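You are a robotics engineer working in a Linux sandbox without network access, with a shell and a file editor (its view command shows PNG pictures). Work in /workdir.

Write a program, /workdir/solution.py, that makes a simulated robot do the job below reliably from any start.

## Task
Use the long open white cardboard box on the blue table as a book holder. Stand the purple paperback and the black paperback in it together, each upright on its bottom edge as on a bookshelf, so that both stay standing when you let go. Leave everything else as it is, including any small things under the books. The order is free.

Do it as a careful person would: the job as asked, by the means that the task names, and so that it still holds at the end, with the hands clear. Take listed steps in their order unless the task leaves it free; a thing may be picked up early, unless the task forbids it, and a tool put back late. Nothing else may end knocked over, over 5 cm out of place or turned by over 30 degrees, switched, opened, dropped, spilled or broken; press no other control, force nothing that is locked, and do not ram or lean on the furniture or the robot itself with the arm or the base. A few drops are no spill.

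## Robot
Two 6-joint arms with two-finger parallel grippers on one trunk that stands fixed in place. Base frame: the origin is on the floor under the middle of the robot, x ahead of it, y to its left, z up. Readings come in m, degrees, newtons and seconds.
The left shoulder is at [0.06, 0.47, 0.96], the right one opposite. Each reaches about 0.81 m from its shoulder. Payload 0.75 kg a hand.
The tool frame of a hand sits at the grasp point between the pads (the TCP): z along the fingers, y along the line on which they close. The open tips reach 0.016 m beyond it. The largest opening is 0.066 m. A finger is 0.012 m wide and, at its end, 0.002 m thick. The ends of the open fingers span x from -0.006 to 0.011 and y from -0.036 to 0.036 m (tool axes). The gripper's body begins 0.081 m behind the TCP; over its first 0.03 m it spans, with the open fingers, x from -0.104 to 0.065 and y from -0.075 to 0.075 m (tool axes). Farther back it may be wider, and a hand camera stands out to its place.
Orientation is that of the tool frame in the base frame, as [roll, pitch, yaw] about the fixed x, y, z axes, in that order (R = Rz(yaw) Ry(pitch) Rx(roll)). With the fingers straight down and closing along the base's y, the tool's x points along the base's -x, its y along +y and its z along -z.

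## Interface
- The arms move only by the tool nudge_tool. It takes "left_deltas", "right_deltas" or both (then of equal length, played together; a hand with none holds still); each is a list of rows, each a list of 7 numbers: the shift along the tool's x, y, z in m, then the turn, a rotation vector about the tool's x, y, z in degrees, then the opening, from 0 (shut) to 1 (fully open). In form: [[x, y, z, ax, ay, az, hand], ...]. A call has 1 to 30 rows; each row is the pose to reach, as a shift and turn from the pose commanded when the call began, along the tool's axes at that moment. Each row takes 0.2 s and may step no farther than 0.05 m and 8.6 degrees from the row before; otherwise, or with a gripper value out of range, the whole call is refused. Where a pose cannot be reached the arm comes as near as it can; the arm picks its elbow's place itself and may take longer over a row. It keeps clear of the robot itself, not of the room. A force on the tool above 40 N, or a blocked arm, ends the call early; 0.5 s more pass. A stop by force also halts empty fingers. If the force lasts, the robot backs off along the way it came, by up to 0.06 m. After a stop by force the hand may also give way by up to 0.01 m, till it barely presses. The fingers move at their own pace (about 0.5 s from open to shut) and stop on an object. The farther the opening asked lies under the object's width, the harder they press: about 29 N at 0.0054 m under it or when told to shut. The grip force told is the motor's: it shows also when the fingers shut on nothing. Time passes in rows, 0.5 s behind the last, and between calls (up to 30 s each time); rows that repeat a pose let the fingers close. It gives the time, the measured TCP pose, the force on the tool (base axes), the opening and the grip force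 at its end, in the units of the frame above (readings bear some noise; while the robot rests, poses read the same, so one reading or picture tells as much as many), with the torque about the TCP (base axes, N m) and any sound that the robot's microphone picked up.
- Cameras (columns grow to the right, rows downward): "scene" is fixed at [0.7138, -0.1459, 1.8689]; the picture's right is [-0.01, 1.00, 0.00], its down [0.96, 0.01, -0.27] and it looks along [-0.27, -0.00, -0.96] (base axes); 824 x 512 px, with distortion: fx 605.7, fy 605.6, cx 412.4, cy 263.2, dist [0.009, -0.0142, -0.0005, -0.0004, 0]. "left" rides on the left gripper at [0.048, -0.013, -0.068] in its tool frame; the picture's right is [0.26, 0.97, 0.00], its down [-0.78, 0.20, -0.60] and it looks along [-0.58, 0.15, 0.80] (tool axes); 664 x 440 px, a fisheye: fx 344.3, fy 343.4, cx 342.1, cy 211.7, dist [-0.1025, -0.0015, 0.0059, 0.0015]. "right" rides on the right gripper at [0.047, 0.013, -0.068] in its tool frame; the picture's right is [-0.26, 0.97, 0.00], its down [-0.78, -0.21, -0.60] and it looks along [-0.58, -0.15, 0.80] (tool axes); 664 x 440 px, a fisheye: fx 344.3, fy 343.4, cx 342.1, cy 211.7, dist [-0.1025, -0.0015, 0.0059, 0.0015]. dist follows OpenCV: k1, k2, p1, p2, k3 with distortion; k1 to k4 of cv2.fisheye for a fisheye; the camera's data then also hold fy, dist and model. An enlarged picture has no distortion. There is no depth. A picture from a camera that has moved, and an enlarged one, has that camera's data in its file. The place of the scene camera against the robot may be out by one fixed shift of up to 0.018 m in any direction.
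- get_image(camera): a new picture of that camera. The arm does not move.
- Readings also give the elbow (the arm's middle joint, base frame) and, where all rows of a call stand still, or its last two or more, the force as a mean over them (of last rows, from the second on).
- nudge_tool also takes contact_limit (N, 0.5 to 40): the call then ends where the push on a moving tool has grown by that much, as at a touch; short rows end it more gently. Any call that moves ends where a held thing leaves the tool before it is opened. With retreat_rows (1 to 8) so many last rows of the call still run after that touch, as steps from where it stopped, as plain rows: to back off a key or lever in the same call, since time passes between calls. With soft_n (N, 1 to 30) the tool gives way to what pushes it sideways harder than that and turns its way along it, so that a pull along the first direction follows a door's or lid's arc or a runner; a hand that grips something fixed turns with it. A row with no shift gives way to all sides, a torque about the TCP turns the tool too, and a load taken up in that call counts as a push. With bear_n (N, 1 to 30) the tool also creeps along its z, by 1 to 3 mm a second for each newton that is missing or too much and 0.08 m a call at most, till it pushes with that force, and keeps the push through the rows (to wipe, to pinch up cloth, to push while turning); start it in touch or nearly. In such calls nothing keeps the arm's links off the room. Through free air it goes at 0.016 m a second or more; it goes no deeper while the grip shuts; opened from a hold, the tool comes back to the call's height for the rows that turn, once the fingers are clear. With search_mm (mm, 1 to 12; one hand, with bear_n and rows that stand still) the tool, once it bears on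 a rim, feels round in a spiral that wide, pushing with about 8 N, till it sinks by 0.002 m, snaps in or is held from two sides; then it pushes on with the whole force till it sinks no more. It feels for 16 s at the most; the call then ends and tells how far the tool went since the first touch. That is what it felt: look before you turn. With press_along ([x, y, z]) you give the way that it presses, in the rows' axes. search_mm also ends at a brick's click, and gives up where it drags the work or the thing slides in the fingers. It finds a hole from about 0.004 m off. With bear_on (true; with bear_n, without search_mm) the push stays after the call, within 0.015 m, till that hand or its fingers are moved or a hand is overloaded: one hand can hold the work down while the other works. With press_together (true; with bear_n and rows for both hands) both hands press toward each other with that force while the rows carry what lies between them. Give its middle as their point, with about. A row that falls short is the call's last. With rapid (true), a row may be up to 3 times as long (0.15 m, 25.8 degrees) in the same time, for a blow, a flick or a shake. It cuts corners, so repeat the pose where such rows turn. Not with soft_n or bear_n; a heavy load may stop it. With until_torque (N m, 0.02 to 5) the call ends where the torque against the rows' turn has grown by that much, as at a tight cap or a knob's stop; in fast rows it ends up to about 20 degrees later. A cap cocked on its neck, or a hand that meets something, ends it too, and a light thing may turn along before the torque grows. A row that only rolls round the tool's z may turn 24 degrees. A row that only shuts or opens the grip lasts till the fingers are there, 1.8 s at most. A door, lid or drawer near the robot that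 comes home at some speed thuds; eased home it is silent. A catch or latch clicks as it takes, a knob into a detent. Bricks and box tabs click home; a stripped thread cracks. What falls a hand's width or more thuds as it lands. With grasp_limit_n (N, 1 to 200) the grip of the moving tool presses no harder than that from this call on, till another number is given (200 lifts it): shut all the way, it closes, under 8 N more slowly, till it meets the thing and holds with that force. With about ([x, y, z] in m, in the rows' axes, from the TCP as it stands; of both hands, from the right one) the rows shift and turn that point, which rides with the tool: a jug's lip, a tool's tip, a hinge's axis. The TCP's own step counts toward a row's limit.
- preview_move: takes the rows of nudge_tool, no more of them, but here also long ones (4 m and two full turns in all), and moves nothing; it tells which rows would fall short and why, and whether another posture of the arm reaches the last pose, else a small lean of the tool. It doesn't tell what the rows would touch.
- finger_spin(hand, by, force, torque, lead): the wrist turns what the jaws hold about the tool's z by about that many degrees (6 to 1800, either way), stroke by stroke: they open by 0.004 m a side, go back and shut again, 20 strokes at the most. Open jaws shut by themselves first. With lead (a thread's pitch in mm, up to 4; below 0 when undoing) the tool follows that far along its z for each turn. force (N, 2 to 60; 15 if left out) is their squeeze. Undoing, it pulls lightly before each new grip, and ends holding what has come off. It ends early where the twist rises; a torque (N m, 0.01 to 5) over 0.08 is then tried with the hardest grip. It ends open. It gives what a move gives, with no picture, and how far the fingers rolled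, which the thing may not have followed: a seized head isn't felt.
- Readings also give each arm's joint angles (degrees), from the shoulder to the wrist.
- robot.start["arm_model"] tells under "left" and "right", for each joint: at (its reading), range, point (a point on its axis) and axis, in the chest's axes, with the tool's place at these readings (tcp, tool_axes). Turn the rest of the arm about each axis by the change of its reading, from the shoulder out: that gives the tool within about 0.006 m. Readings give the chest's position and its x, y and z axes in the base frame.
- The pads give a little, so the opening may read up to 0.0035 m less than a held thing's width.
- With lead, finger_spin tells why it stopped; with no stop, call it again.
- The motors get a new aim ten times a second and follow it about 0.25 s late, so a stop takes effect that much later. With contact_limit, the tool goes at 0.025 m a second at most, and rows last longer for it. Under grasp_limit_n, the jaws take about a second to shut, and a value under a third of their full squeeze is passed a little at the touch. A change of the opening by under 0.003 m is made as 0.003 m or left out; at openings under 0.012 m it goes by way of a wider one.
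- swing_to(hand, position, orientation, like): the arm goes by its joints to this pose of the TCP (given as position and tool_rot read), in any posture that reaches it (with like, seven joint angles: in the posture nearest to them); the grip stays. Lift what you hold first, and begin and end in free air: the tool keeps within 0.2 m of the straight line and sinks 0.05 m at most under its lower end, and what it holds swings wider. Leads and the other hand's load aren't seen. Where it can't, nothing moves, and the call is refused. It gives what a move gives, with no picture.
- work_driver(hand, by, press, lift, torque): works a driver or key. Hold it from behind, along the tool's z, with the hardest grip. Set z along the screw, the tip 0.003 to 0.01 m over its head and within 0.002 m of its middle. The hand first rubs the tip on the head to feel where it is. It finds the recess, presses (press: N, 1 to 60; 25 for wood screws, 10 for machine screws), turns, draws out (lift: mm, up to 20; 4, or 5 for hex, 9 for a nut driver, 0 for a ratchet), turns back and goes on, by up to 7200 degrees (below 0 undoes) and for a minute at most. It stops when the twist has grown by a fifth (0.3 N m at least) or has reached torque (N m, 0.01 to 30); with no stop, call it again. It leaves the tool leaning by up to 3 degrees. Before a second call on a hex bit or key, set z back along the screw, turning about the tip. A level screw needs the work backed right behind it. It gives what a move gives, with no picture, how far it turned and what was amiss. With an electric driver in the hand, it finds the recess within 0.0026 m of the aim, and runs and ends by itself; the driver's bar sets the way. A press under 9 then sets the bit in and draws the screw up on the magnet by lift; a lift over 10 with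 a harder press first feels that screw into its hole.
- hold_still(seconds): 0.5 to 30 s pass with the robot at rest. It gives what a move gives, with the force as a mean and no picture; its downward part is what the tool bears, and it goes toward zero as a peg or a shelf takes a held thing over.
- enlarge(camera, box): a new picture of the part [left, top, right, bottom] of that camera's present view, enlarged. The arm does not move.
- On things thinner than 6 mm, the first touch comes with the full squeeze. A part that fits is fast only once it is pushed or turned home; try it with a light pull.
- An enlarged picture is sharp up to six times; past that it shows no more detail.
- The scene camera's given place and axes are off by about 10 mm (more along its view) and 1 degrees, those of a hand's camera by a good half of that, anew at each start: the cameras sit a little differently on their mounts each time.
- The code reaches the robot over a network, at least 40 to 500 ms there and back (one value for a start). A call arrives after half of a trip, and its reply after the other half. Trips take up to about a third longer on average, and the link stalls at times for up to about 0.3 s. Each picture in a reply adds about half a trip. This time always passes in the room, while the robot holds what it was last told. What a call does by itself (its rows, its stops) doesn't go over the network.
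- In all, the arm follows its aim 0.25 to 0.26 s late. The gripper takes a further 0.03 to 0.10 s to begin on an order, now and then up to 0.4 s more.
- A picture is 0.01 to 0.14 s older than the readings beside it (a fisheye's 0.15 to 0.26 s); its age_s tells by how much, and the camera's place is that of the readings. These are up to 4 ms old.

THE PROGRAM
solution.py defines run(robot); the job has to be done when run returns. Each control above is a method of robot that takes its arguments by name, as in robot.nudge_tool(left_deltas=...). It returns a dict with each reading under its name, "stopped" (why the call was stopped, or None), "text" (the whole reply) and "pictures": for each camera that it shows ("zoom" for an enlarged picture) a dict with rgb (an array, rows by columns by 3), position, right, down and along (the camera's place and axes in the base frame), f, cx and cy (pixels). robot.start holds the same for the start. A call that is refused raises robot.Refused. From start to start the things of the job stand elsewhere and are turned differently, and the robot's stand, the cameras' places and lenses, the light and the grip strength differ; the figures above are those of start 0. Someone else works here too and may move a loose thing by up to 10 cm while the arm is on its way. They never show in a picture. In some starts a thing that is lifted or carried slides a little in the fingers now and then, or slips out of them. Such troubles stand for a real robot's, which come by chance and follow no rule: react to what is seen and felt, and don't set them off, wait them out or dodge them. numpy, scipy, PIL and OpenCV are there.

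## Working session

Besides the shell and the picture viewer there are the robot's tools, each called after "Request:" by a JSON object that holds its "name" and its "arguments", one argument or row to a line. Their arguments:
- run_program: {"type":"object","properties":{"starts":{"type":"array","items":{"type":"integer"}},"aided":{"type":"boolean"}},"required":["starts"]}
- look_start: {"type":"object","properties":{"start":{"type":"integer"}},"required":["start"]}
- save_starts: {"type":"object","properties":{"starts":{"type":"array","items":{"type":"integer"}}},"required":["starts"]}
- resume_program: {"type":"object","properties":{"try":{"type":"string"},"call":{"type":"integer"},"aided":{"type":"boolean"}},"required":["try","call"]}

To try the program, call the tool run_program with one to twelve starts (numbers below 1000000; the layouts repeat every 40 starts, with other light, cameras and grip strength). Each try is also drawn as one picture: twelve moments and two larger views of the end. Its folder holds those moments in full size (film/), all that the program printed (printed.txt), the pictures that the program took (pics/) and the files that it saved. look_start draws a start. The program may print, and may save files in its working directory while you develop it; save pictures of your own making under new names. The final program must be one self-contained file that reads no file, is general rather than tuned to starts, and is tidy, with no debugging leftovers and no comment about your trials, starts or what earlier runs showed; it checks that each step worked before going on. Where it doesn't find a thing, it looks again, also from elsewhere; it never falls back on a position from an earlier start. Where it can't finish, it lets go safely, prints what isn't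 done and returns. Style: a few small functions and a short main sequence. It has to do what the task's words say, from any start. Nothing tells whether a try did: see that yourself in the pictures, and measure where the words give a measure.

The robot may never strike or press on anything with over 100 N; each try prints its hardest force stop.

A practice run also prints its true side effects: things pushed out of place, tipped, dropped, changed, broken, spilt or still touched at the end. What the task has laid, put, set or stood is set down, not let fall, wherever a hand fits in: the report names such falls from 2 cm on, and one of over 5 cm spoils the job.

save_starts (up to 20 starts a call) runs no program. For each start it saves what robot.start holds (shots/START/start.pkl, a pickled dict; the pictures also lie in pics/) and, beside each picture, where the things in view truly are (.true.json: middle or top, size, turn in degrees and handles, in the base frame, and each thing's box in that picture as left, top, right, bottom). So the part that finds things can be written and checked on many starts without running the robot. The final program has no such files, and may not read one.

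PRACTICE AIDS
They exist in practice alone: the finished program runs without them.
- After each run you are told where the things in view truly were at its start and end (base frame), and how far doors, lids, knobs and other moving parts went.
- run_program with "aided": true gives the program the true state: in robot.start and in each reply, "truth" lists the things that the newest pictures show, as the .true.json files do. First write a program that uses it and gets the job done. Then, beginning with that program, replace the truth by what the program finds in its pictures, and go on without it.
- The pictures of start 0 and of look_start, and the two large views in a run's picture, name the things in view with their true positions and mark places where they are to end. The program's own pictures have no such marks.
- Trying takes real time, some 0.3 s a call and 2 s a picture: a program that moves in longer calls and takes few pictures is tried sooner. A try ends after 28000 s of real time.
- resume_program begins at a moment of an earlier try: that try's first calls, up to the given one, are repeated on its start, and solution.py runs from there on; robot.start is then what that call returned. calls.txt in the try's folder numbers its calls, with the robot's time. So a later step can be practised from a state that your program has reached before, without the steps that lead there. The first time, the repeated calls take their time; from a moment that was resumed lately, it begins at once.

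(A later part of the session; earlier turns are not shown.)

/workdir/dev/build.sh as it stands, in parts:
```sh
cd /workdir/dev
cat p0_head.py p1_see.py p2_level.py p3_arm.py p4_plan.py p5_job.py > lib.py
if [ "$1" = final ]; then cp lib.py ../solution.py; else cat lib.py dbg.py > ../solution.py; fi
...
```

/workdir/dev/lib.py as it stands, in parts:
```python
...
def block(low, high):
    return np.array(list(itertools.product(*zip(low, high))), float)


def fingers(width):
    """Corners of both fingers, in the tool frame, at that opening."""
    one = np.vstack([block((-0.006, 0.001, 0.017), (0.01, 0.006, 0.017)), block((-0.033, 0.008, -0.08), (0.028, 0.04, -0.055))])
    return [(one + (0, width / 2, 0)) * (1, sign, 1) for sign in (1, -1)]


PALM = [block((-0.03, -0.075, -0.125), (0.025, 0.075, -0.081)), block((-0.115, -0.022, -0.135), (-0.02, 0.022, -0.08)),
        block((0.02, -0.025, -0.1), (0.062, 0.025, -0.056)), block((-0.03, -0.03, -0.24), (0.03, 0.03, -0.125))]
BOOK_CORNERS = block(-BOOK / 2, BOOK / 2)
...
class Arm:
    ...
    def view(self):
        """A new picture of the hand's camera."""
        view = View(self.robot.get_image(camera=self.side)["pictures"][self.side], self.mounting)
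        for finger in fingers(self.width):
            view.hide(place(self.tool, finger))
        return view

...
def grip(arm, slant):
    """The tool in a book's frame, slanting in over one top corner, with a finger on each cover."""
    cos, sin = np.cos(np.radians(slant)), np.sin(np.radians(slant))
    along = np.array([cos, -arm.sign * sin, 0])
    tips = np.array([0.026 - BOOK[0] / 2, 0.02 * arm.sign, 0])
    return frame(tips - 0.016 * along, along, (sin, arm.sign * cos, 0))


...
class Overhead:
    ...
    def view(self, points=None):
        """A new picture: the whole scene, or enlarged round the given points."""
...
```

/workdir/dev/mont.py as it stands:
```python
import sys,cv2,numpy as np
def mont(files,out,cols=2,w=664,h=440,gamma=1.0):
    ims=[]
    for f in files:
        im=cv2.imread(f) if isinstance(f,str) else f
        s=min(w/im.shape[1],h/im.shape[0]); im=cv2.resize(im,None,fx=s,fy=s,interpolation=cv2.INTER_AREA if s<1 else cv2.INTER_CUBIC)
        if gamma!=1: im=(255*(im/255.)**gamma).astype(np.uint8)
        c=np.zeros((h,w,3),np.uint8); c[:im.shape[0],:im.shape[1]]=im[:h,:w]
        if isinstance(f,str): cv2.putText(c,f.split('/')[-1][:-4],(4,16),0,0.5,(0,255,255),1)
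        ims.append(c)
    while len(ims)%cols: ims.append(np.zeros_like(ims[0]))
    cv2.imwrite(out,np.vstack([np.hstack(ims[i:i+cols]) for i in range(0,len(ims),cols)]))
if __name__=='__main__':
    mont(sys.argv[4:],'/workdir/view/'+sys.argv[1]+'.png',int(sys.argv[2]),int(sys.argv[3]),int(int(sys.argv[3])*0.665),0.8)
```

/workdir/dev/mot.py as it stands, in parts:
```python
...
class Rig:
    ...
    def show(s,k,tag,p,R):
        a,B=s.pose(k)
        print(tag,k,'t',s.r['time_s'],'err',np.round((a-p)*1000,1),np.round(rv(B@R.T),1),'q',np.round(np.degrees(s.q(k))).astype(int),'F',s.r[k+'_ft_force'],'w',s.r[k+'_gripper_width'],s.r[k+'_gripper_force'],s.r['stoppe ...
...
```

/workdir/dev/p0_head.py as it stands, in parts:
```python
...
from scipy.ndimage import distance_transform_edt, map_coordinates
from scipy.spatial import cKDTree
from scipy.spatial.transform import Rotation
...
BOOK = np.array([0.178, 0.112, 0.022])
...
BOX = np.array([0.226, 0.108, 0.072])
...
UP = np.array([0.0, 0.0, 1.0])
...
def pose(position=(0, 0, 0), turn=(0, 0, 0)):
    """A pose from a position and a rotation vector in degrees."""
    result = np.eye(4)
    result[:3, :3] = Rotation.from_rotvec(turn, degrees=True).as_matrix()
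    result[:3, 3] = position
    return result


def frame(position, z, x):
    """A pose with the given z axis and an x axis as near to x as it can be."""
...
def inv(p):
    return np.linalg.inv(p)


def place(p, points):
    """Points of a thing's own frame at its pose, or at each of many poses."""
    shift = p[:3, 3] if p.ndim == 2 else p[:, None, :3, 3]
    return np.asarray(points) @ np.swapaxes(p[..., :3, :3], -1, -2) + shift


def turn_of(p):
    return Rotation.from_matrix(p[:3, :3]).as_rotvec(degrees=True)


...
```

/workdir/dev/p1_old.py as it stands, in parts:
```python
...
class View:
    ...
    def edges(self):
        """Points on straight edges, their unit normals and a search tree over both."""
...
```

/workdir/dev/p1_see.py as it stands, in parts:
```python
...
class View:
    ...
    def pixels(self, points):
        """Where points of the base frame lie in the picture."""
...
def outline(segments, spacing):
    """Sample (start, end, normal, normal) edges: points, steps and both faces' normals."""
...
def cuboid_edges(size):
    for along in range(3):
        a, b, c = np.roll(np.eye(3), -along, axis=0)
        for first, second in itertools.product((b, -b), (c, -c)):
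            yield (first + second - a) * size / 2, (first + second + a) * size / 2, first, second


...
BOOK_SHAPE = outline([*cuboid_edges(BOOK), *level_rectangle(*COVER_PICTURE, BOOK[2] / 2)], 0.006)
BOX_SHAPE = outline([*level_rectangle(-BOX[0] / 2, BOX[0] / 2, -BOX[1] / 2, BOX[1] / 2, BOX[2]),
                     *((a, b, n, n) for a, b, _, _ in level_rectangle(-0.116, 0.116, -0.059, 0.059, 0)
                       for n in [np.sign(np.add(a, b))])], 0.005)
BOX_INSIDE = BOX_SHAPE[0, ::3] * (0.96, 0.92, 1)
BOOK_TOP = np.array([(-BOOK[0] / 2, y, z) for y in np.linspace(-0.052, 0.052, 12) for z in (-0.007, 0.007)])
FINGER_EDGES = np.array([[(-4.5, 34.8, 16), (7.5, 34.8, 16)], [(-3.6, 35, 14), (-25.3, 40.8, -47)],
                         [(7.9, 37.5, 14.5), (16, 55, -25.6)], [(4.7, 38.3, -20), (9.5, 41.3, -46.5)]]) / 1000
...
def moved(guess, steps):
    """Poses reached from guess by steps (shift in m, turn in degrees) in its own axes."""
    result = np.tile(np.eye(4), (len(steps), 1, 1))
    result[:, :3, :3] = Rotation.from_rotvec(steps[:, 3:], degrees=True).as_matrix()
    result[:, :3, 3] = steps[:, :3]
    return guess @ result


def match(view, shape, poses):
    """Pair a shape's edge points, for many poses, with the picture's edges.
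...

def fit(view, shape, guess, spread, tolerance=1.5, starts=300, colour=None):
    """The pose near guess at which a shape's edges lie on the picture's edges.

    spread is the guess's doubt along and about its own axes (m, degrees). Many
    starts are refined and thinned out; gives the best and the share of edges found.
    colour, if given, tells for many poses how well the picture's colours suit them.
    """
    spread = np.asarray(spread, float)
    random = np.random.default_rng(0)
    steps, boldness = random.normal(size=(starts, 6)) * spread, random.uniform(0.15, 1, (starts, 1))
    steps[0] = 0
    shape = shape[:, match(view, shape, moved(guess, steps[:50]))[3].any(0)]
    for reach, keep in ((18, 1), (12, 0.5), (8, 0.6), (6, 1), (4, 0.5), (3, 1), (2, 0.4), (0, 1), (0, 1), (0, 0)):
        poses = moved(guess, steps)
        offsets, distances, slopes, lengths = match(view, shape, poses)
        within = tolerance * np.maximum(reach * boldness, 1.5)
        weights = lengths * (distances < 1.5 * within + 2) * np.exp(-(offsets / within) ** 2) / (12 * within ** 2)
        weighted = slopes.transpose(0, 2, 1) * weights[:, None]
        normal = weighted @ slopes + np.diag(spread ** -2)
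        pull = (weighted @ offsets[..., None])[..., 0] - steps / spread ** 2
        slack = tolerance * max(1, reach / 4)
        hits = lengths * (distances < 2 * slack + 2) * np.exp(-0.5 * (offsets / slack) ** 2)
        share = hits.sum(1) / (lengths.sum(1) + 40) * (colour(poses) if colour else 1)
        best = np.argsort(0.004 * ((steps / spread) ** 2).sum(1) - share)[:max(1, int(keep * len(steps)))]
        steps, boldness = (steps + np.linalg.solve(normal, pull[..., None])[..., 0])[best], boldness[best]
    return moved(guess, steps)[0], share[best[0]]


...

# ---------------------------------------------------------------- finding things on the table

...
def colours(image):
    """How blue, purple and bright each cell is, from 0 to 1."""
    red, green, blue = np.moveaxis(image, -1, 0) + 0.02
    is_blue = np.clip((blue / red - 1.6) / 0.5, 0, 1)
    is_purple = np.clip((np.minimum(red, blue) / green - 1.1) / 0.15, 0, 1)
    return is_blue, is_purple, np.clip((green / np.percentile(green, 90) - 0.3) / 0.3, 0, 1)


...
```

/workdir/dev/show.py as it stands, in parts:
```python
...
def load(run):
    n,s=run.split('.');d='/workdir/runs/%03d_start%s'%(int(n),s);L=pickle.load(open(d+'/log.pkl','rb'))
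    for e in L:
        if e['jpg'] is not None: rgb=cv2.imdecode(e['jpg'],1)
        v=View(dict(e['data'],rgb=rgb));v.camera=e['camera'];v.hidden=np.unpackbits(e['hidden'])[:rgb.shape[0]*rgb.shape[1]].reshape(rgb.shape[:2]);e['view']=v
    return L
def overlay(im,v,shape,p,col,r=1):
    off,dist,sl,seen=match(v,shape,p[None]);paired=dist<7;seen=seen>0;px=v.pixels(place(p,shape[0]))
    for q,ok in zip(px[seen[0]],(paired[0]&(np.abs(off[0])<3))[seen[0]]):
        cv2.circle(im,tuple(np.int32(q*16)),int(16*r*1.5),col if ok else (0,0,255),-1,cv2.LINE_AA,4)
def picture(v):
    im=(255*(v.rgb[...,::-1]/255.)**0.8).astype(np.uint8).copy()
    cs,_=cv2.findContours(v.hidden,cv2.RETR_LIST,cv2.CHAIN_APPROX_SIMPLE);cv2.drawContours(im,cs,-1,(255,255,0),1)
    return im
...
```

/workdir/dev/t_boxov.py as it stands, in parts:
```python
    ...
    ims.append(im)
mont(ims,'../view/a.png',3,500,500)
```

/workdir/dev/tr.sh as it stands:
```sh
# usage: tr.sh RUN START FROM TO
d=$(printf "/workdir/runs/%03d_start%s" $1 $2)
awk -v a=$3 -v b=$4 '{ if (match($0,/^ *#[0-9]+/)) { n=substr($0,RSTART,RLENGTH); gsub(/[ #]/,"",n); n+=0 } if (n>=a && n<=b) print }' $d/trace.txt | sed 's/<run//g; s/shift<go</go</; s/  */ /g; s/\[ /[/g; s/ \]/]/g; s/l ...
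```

```bash
cd /workdir/dev; cat > t_close2.py <<'EOF'
from show import *
np.set_printoptions(suppress=True,linewidth=200,precision=1)
R=pickle.load(open('close.pkl','rb'))
import collections
kind=lambda r:{0.015:'over',0.006:'85mm',0.005:'55mm'}.get(r['spread'][0]) or ('in' if r['spread'][2]==0.004 else 'grip')
for k in ('over','85mm','55mm','in','grip'):
    S=[r for r in R if kind(r)==k]
    st=np.array([[*(inv(r['guess'])@r['new'])[:3,3]*1000,*turn_of(inv(r['guess'])@r['new'])] for r in S])
    print(k,len(S),'old share',np.percentile([r['osh'] for r in S],[0,10,50]).round(2).tolist(),'new',np.percentile([r['sh'] for r in S],[0,10,50]).round(2).tolist(),'step mean',st.mean(0),'std',st.std(0))
    c=np.array([-0.089,0,0])
    print('   differ:',[(r['run'],r['call'],round(float(r['osh']),2),round(float(r['sh']),2),int(1000*np.linalg.norm(place(r['old'],c)-place(r['new'],c)))) for r in S if np.linalg.norm(place(r['old'],c)-place(r['new'],c))>0.009][:14])
EOF
python3 t_close2.py
```

```text
over 51 old share [0.47, 0.78, 0.88] new [0.62, 0.83, 0.9] step mean [ 1.6  2.6  5.5  0.6 -0.1 -0.4] std [17.3 12.6 13.1  2.7  1.9  2.5]
   differ: [('12.13', 71, 0.47, 0.62, 21), ('12.20', 12, 0.65, 0.87, 16)]
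85mm 51 old share [0.22, 0.57, 0.79] new [0.57, 0.77, 0.86] step mean [ 2.7 -1.7 -2.  -0.   0.   0.6] std [9.5 9.1 8.2 1.4 1.  1.2]
   differ: [('10.2', 81, 0.75, 0.89, 13), ('10.3', 41, 0.22, 0.65, 32), ('10.7', 109, 0.79, 0.85, 9), ('12.11', 44, 0.65, 0.78, 20), ('12.11', 111, 0.84, 0.87, 13), ('12.12', 44, 0.49, 0.76, 33), ('12.13', 76, 0.36, 0.57, 27), ('12.14', 79, 0.71, 0.79, 18), ('12.15', 45, 0.57, 0.83, 17), ('12.17', 112, 0.54, 0.74, 16), ('12.20', 86, 0.73, 0.86, 13)]
55mm 51 old share [0.35, 0.73, 0.84] new [0.56, 0.85, 0.88] step mean [ 1.3  0.6  0.   0.1 -0.   0.2] std [8.5 7.6 2.9 0.7 0.8 1.4]
   differ: [('10.2', 83, 0.77, 0.82, 9), ('10.3', 44, 0.51, 0.83, 30), ('10.7', 112, 0.75, 0.87, 10), ('12.11', 47, 0.73, 0.88, 24), ('12.11', 113, 0.79, 0.85, 11), ('12.12', 47, 0.52, 0.85, 37), ('12.13', 79, 0.4, 0.56, 27), ('12.15', 48, 0.74, 0.85, 13), ('12.16', 44, 0.35, 0.75, 34), ('12.17', 115, 0.67, 0.88, 17), ('12.19', 80, 0.77, 0.91, 14)]
in 51 old share [0.38, 0.76, 0.91] new [0.74, 0.9, 0.94] step mean [ 0.2  2.9  0.1  0.  -0.2  0.2] std [8.7 9.  1.9 0.3 0.7 1.2]
   differ: [('10.10', 94, 0.83, 0.94, 19), ('10.8', 94, 0.88, 0.94, 22), ('12.11', 49, 0.84, 0.94, 34), ('12.12', 22, 0.76, 0.92, 15), ('12.12', 49, 0.44, 0.88, 30), ('12.13', 81, 0.38, 0.74, 30), ('12.16', 47, 0.48, 0.83, 45), ('12.18', 25, 0.61, 0.86, 34)]
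grip 85 old share [0.69, 0.76, 0.86] new [0.83, 0.88, 0.91] step mean [ 0.2  2.8 -0.4  0.1 -0.7 -0. ] std [5.3 8.2 3.  0.6 1.1 0.8]
   differ: [('10.10', 99, 0.87, 0.9, 22), ('10.10', 101, 0.85, 0.91, 15), ('10.2', 90, 0.87, 0.9, 17), ('10.2', 117, 0.75, 0.9, 21), ('10.3', 52, 0.77, 0.89, 22), ('10.6', 22, 0.84, 0.92, 18), ('10.7', 119, 0.79, 0.91, 21), ('10.7', 121, 0.84, 0.91, 16), ('10.8', 96, 0.88, 0.91, 17), ('10.8', 127, 0.69, 0.91, 11), ('12.11', 52, 0.81, 0.88, 25), ('12.11', 118, 0.81, 0.85, 19), ('12.12', 25, 0.76, 0.91, 14), ('12.12', 52, 0.77, 0.91, 26)]
```

```bash
cd /workdir/dev; cat > t_close3.py <<'EOF'
from show import *
R={(r['run'],r['call']):r for r in pickle.load(open('close.pkl','rb'))};ims=[]
dense=outline([*cuboid_edges(BOOK)],0.002)
for spec in sys.argv[1:]:
    run,c=spec.split(':');r=R[run,int(c)];e=[e for e in load(run) if e['data'].get('call')==int(c)][0];v=e['view'];im=picture(v)
    for p,col in ((r['old'],(255,0,255)),(r['new'],(0,255,0))):
        seen=match(v,dense,p[None])[3][0]>0
        for q in v.pixels(place(p,dense[0]))[seen]: cv2.circle(im,tuple(np.int32(q*16)),28,col,-1,cv2.LINE_AA,4)
    cv2.putText(im,'%s %.2f %.2f'%(spec,r['osh'],r['sh']),(5,430),0,0.8,(0,255,255),2);ims.append(im[:,110:600])
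mont(ims,'../view/a.png',4,440,395)
EOF
python3 t_close3.py 10.10:94 12.11:49 12.18:25 10.2:90 12.13:71 12.13:76 10.3:41 12.11:44
```

```text
(no output)
```

View /workdir/view/a.png

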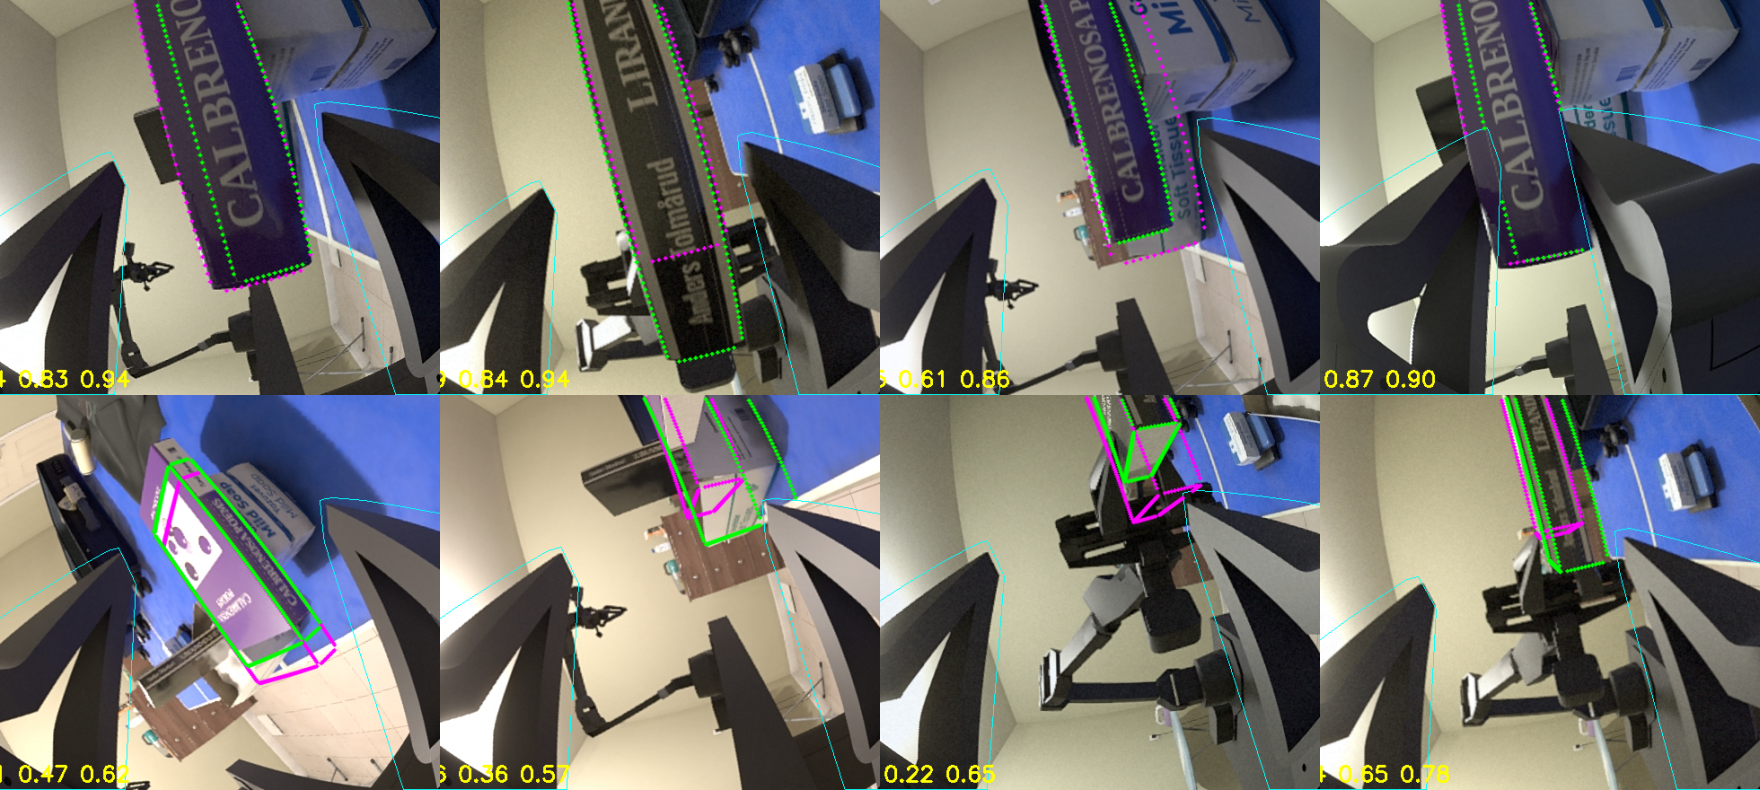

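```bash
cd /workdir/dev; python3 - <<'EOF'
s=open('p1_see.py').read()
old=s[s.index('def fit(view'):s.index('# ---------------------------------------------------------------- finding things')]
new='''Fit = collections.namedtuple("Fit", "pose share doubt")


def doubt_of(shift, turn):
    """The covariance of a pose that is unsure by so many m along and degrees about its own axes."""
    return np.diag(np.concatenate([shift * np.ones(3), turn * np.ones(3)]) ** 2)


def fit(view, shape, guess, doubt, tolerance=1.5, starts=1000, colour=None):
    """The pose near guess at which a shape's edges lie on the picture's edges.

    Many starts are refined and thinned out; gives the best, the share of its edges that
    were found and the doubt left. colour tells for many poses how well the picture's colours suit them.
    """
    random = np.random.default_rng(0)
    steps, boldness = random.multivariate_normal(np.zeros(6), doubt, starts), random.uniform(0.15, 1, (starts, 1))
    steps[0], trust = 0, inv(doubt)
    shape = shape[:, match(view, shape, moved(guess, steps[:50]))[3].any(0)]
    for reach, keep in ((18, 1), (12, 0.5), (8, 0.6), (6, 1), (4, 0.5), (3, 1), (2, 0.4), (0, 1), (0, 1), (0, 0)):
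        poses = moved(guess, steps)
        offsets, distances, slopes, lengths = match(view, shape, poses)
        within = tolerance * np.maximum(reach * boldness, 1.5)
        weights = lengths * (distances < 1.5 * within + 2) * np.exp(-(offsets / within) ** 2) / (5 * within ** 2)
        weighted = slopes.transpose(0, 2, 1) * weights[:, None]
        normal, pull = weighted @ slopes + trust, (weighted @ offsets[..., None])[..., 0] - steps @ trust
        slack = tolerance * max(1, reach / 4)
        hits = lengths * (distances < 2 * slack + 2) * np.exp(-0.5 * (offsets / slack) ** 2)
        share = hits.sum(1) / (lengths.sum(1) + 40) * (colour(poses) if colour else 1)
        best = np.argsort(0.005 * (steps @ trust * steps).sum(1) - share)[:max(1, int(keep * len(steps)))]
        steps, boldness = (steps + np.linalg.solve(normal, pull[..., None])[..., 0])[best], boldness[best]
    return Fit(moved(guess, steps)[0], share[best[0]], inv(normal[best[0]]))


def in_sight(view, points, parts):
    """Which points none of these convex parts hides from the camera."""
    rays = np.linspace(points, view.camera[:3, 3], 250)[1:]
    return sum((Delaunay(part).find_simplex(rays) >= 0 for part in parts), np.zeros(rays.shape[:2])).max(0) == 0


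def unhidden(view, shape, guess, parts):
    return shape[:, in_sight(view, place(guess, shape[0]), parts)]


def tint(view, image, points):
    """A test of poses: how bright the image is where these points of the thing lie."""
    def test(poses):
        return map_coordinates(image, view.pixels(place(poses, points)).T[::-1], order=0, mode="nearest").mean(0) ** 2
    return test


def fit_box(view, guess, doubt, parts=(), starts=1000):
    """The box in a picture; no table may show through it."""
    not_table = 1 - colours(cv2.GaussianBlur(view.rgb, (0, 0), 1) / 255)[0]
    return fit(view, unhidden(view, BOX_SHAPE, guess, parts), guess, doubt, 1.5, starts, tint(view, not_table, BOX_INSIDE))


def fit_upright(view, guess, doubt, parts=()):
    """An upright book seen from above, where the pale edges of its pages show."""
    pale = np.clip(2.5 * view.rgb.min(2) / np.percentile(view.rgb[..., 1], 99) - 0.3, 0, 1)
    points, normals = PAGES
    toward = place(inv(guess), view.camera[:3, 3]) - points
    pages = points[((toward * normals).sum(1) > 0.15) & in_sight(view, place(guess, points), parts)]
    if len(pages) < 6:
        return Fit(guess, 0.0, doubt)
    return fit(view, unhidden(view, BOOK_SHAPE, guess, parts), guess, doubt, colour=tint(view, pale, pages))


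'''
s=s.replace(old,new)
import re
old=s[s.index('BOOK_TOP ='):s.index('FINGER_EDGES =')]
s=s.replace(old,'''PAGES = np.array([row for share in np.linspace(-0.46, 0.46, 12) for z in (-0.3, 0.3)
                  for row in ((BOOK * (-0.5, share, z), (-1, 0, 0)), (BOOK * (share, 0.5, z), (0, 1, 0)))]).transpose(1, 0, 2)
''')
open('p1_see.py','w').write(s)
s=open('p0_head.py').read()
s=s.replace("import cKDTree","import Delaunay, cKDTree")
open('p0_head.py','w').write(s)
EOF
cat p0_head.py p1_see.py p2_level.py p3_arm.py p4_plan.py > lib.py
cat > t_watch.py <<'EOF'
from show import *
from multiprocessing import Pool
import types
np.set_printoptions(suppress=True,linewidth=200,precision=1)
BOX_CORNERS=block(BOX*(-.5,-.5,0),BOX*(.5,.5,1))
def hand_parts(tool, width): return [place(tool, part) for part in PALM + fingers(width)]
def levelled(p): return frame(p[:3, 3], UP, p[:3, 0])
def job(run):
    n,s=run.split('.');plans=[l.split() for l in open('/workdir/runs/%03d_start%s/trace.txt'%(int(n),s)) if l.startswith(('purple','black'))]
    L=[e for e in load(run) if e['who'] in('see','fit_upright','fit_box')];out=[];k=-1;standing=[];book=None;tb=None
    for i,e in enumerate(L):
        v=e['view']
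        for t in e['truth']:
            if t['name']=='tissue box': tb=t
        if e['who']=='fit_box' and v.data.get('model')!='fisheye':
            if book is not None: standing=[place(book,BOOK_CORNERS)]
            k+=1;box=levelled(e['pose']);tbox=pose((*tb['centre'][:2],0.72),(0,0,tb['yaw']));first=True
            if tbox[:3,0]@box[:3,0]<0: tbox=tbox@pose(turn=(0,0,180))
            hold=grip(types.SimpleNamespace(sign=1 if plans[k][3]=='left' else -1),int(plans[k][4]))
        elif e['who']=='fit_box':
            f=fit_box(v,box,doubt_of(0.02,3),standing,2000);camera=box@inv(f.pose)@v.camera;bsh=f.share
        elif e['who']=='see':
            v.camera=camera
            guess=e['guess'] if first else book@inv(oldbook)@e['guess']
            last=i+2>=len(L) or L[i+2]['who']=='fit_box' or L[i+1]['who']=='fit_box'
            solid=[*standing,place(box,BOX_CORNERS)]
            hand=lambda p:[] if last else hand_parts(p@hold,0.022)
            f=fit(v,unhidden(v,BOOK_SHAPE,guess,solid+hand(guess)),guess,doubt_of(0.02,4) if first else doubt_of(0.008,2.5),1.5,2500 if first else 800)
            if first: f=fit(v,unhidden(v,BOOK_SHAPE,f.pose,solid+hand(f.pose)),f.pose,doubt_of(0.008,2.5),1.5,800)
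            book=f.pose;oldbook=e['pose'];g=Fit(book,0,0)
            if i+1<len(L) and L[i+1]['who']=='fit_upright':
                g=fit_upright(L[i+1]['view'],book,f.doubt+doubt_of(np.array([0.002,0.007,0.007]),0.4),solid+hand(book))
                if L[i+1]['share']>=0.2: oldbook=L[i+1]['pose']
                if g.share>0.2: book=g.pose;camera=pose(book[:3,3]-f.pose[:3,3])@camera
            t=min([t for t in e['truth'] if t['name']=='paperback'],key=lambda t:np.linalg.norm(place(inv(tbox),np.array(t['centre']))-(inv(box)@book)[:3,3]))
            tr=place(inv(tbox),np.array(t['centre']));tl=lambda p:np.degrees(np.arccos(min(1,abs(p[2,0]))))
            out.append(dict(run=run,call=v.data['call'],k=k,first=first,last=last,bsh=bsh,sh=f.share,ssh=g.share,true=tr,tilt=t['tilt'],err=[((inv(box)@p)[:3,3]-tr)*1000 for p in (oldbook,f.pose,book)],tl=[tl(p) for p in (oldbook,f.pose,book)],pose=book,side=f.pose,camera=v.camera))
            first=False
    return out
if __name__=='__main__':
    runs=['%d.%s'%(int(d.split('/')[-1][:3]),d.split('start')[1]) for d in sorted(glob.glob('/workdir/runs/010_*')+glob.glob('/workdir/runs/012_*'))]
    R=sum(Pool(2).map(job,runs,1),[]);pickle.dump(R,open('watch.pkl','wb'))
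    R=[r for r in R if r['tilt']<20]
    for j,nm in enumerate(('old','side','fused')):
        E=np.abs([r['err'][j] for r in R]);T=np.abs([r['tl'][j]-r['tilt'] for r in R])
        print(nm,len(R),'p50',np.percentile(E,50,0),'p95',np.percentile(E,95,0),'max',E.max(0),'tilt',np.percentile(T,[50,95,100]))
    print('shares',np.percentile([r['sh'] for r in R],[0,5,50]).round(2).tolist(),np.percentile([r['ssh'] for r in R],[0,5,50]).round(2).tolist())
    bad={}
    for r in R:
        if np.abs(r['err'][2]).max()>9 or abs(r['tl'][2]-r['tilt'])>3.5: bad.setdefault((r['run'],r['k']),[]).append(r)
    for key,b in bad.items():
        r=max(b,key=lambda r:np.abs(r['err'][2]).max());print(key,len(b),r['call'],'box %.2f sh %.2f %.2f'%(r['bsh'],r['sh'],r['ssh']),r['err'][1].round(),r['err'][2].round(),np.round(r['tl'],1),r['tilt'])
EOF
time OMP_NUM_THREADS=1 OPENBLAS_NUM_THREADS=1 python3 t_watch.py
```

```text
old 228 p50 [2.6 1.9 2. ] p95 [13.5  7.7  9. ] max [48.  22.8 36.2] tilt [1.2 4.5 7.4]
side 228 p50 [2.7 2.1 2.6] p95 [9.9 7.2 8.3] max [43.6 28.1 14.8] tilt [0.9 2.8 4.7]
fused 228 p50 [2.  1.3 2.9] p95 [6.1 3.9 8.4] max [33.4  8.7 12.2] tilt [0.7 2.4 3.7]
shares [0.57, 0.63, 0.78] [0.0, 0.39, 0.66]
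('10.8', 1) 2 186 box 0.72 sh 0.77 0.81 [  1.   2. -10.] [  4.  -1. -10.] [0.7 1.7 1.4] 0
('10.9', 0) 1 100 box 0.86 sh 0.68 0.78 [-2. -1. -9.] [ 0. -3. -9.] [0.3 0.4 0.2] 0
('12.15', 1) 4 143 box 0.73 sh 0.78 0.30 [-44.  28. -15.] [-33.  -3. -10.] [2.2 3.4 2.8] 2
('12.19', 1) 1 117 box 0.79 sh 0.83 0.77 [-5. -2. -1.] [-4. -7. -0.] [0.3 6.7 6.7] 3
real	2m4.298s
user	3m46.292s
sys	0m13.513s
```

```bash
cd /workdir/dev; cat > t_watch2.py <<'EOF'
from show import *
R={(r['run'],r['call']):r for r in pickle.load(open('watch.pkl','rb'))};ims=[]
for spec in sys.argv[1:]:
    run,c=spec.split(':');c=int(c);r=R[run,c];L=load(run)
    for e in L:
        if e['data'].get('call') in (c,c+1):
            v=e['view'];im=picture(v)
            if e['who']=='see': v.camera=r['camera']
            overlay(im,v,BOOK_SHAPE,r['pose'],(0,255,0))
            box=[x for x in L if x['who']=='fit_box' and x['data'].get('model')!='fisheye' and x['data']['call']<c][-1]
            overlay(im,v,BOX_SHAPE,box['pose'],(0,220,255));ims.append(im)
mont(ims,'../view/a.png',2,760,505)
for k,r in R.items():
    if k[0]==run and r['k']==R[run,c]['k']: print(k,round(r['sh'],2),round(r['ssh'],2),(r['true']*1000).round(),np.round(r['err'][1:]).tolist())
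EOF
python3 t_watch2.py 12.15:143; sh tr.sh 12 15 141 142 200
```

```text
('12.15', 143) 0.78 0.3 [-108.  -53.  274.] [[-44.0, 28.0, -15.0], [-33.0, -3.0, -10.0]]
('12.15', 147) 0.74 0.56 [-112.  -29.  289.] [[-29.0, -4.0, -8.0], [-6.0, -2.0, -7.0]]
('12.15', 152) 0.57 0.35 [-17. -28. 195.] [[8.0, -1.0, 13.0], [18.0, 2.0, 12.0]]
('12.15', 155) 0.62 0.34 [-24. -23. 188.] [[23.0, -4.0, 10.0], [15.0, 1.0, 11.0]]
('12.15', 158) 0.74 0.38 [-25. -25. 121.] [[16.0, 1.0, 7.0], [-1.0, 2.0, 7.0]]
('12.15', 161) 0.8 0.37 [-22. -25.  93.] [[5.0, -1.0, 7.0], [-2.0, 4.0, 7.0]]
('12.15', 167) 0.79 0.62 [-23. -22.  92.] [[-2.0, 5.0, 8.0], [-4.0, 6.0, 10.0]]
#141 scene pap[0.564 0.035 0.812] y19 t0 f0.723 tis[0.543 -0.008 0.756] y108 t0 f0.720 pap[0.459 0.078 0.994] y17 t2 f0.902
 fit fit_box box share 0.65 n253 at [0.538 -0.028 0.722] h-72.9 lean [-0. -0.] step [2. 2. -0.] [-0. 0. -1.1]
#142 right pap[0.564 0.035 0.812] y19 t0 f0.723 tis[0.543 -0.008 0.756] y108 t0 f0.720 pap[0.459 0.078 0.994] y17 t2 f0.903
 fit fit_box box share 0.58 n213 at [0.561 -0.015 0.725] h-75.9 lean [-2.8 -0.1] step [-6. 26. 4.] [0. 2.8 -3.1]
```

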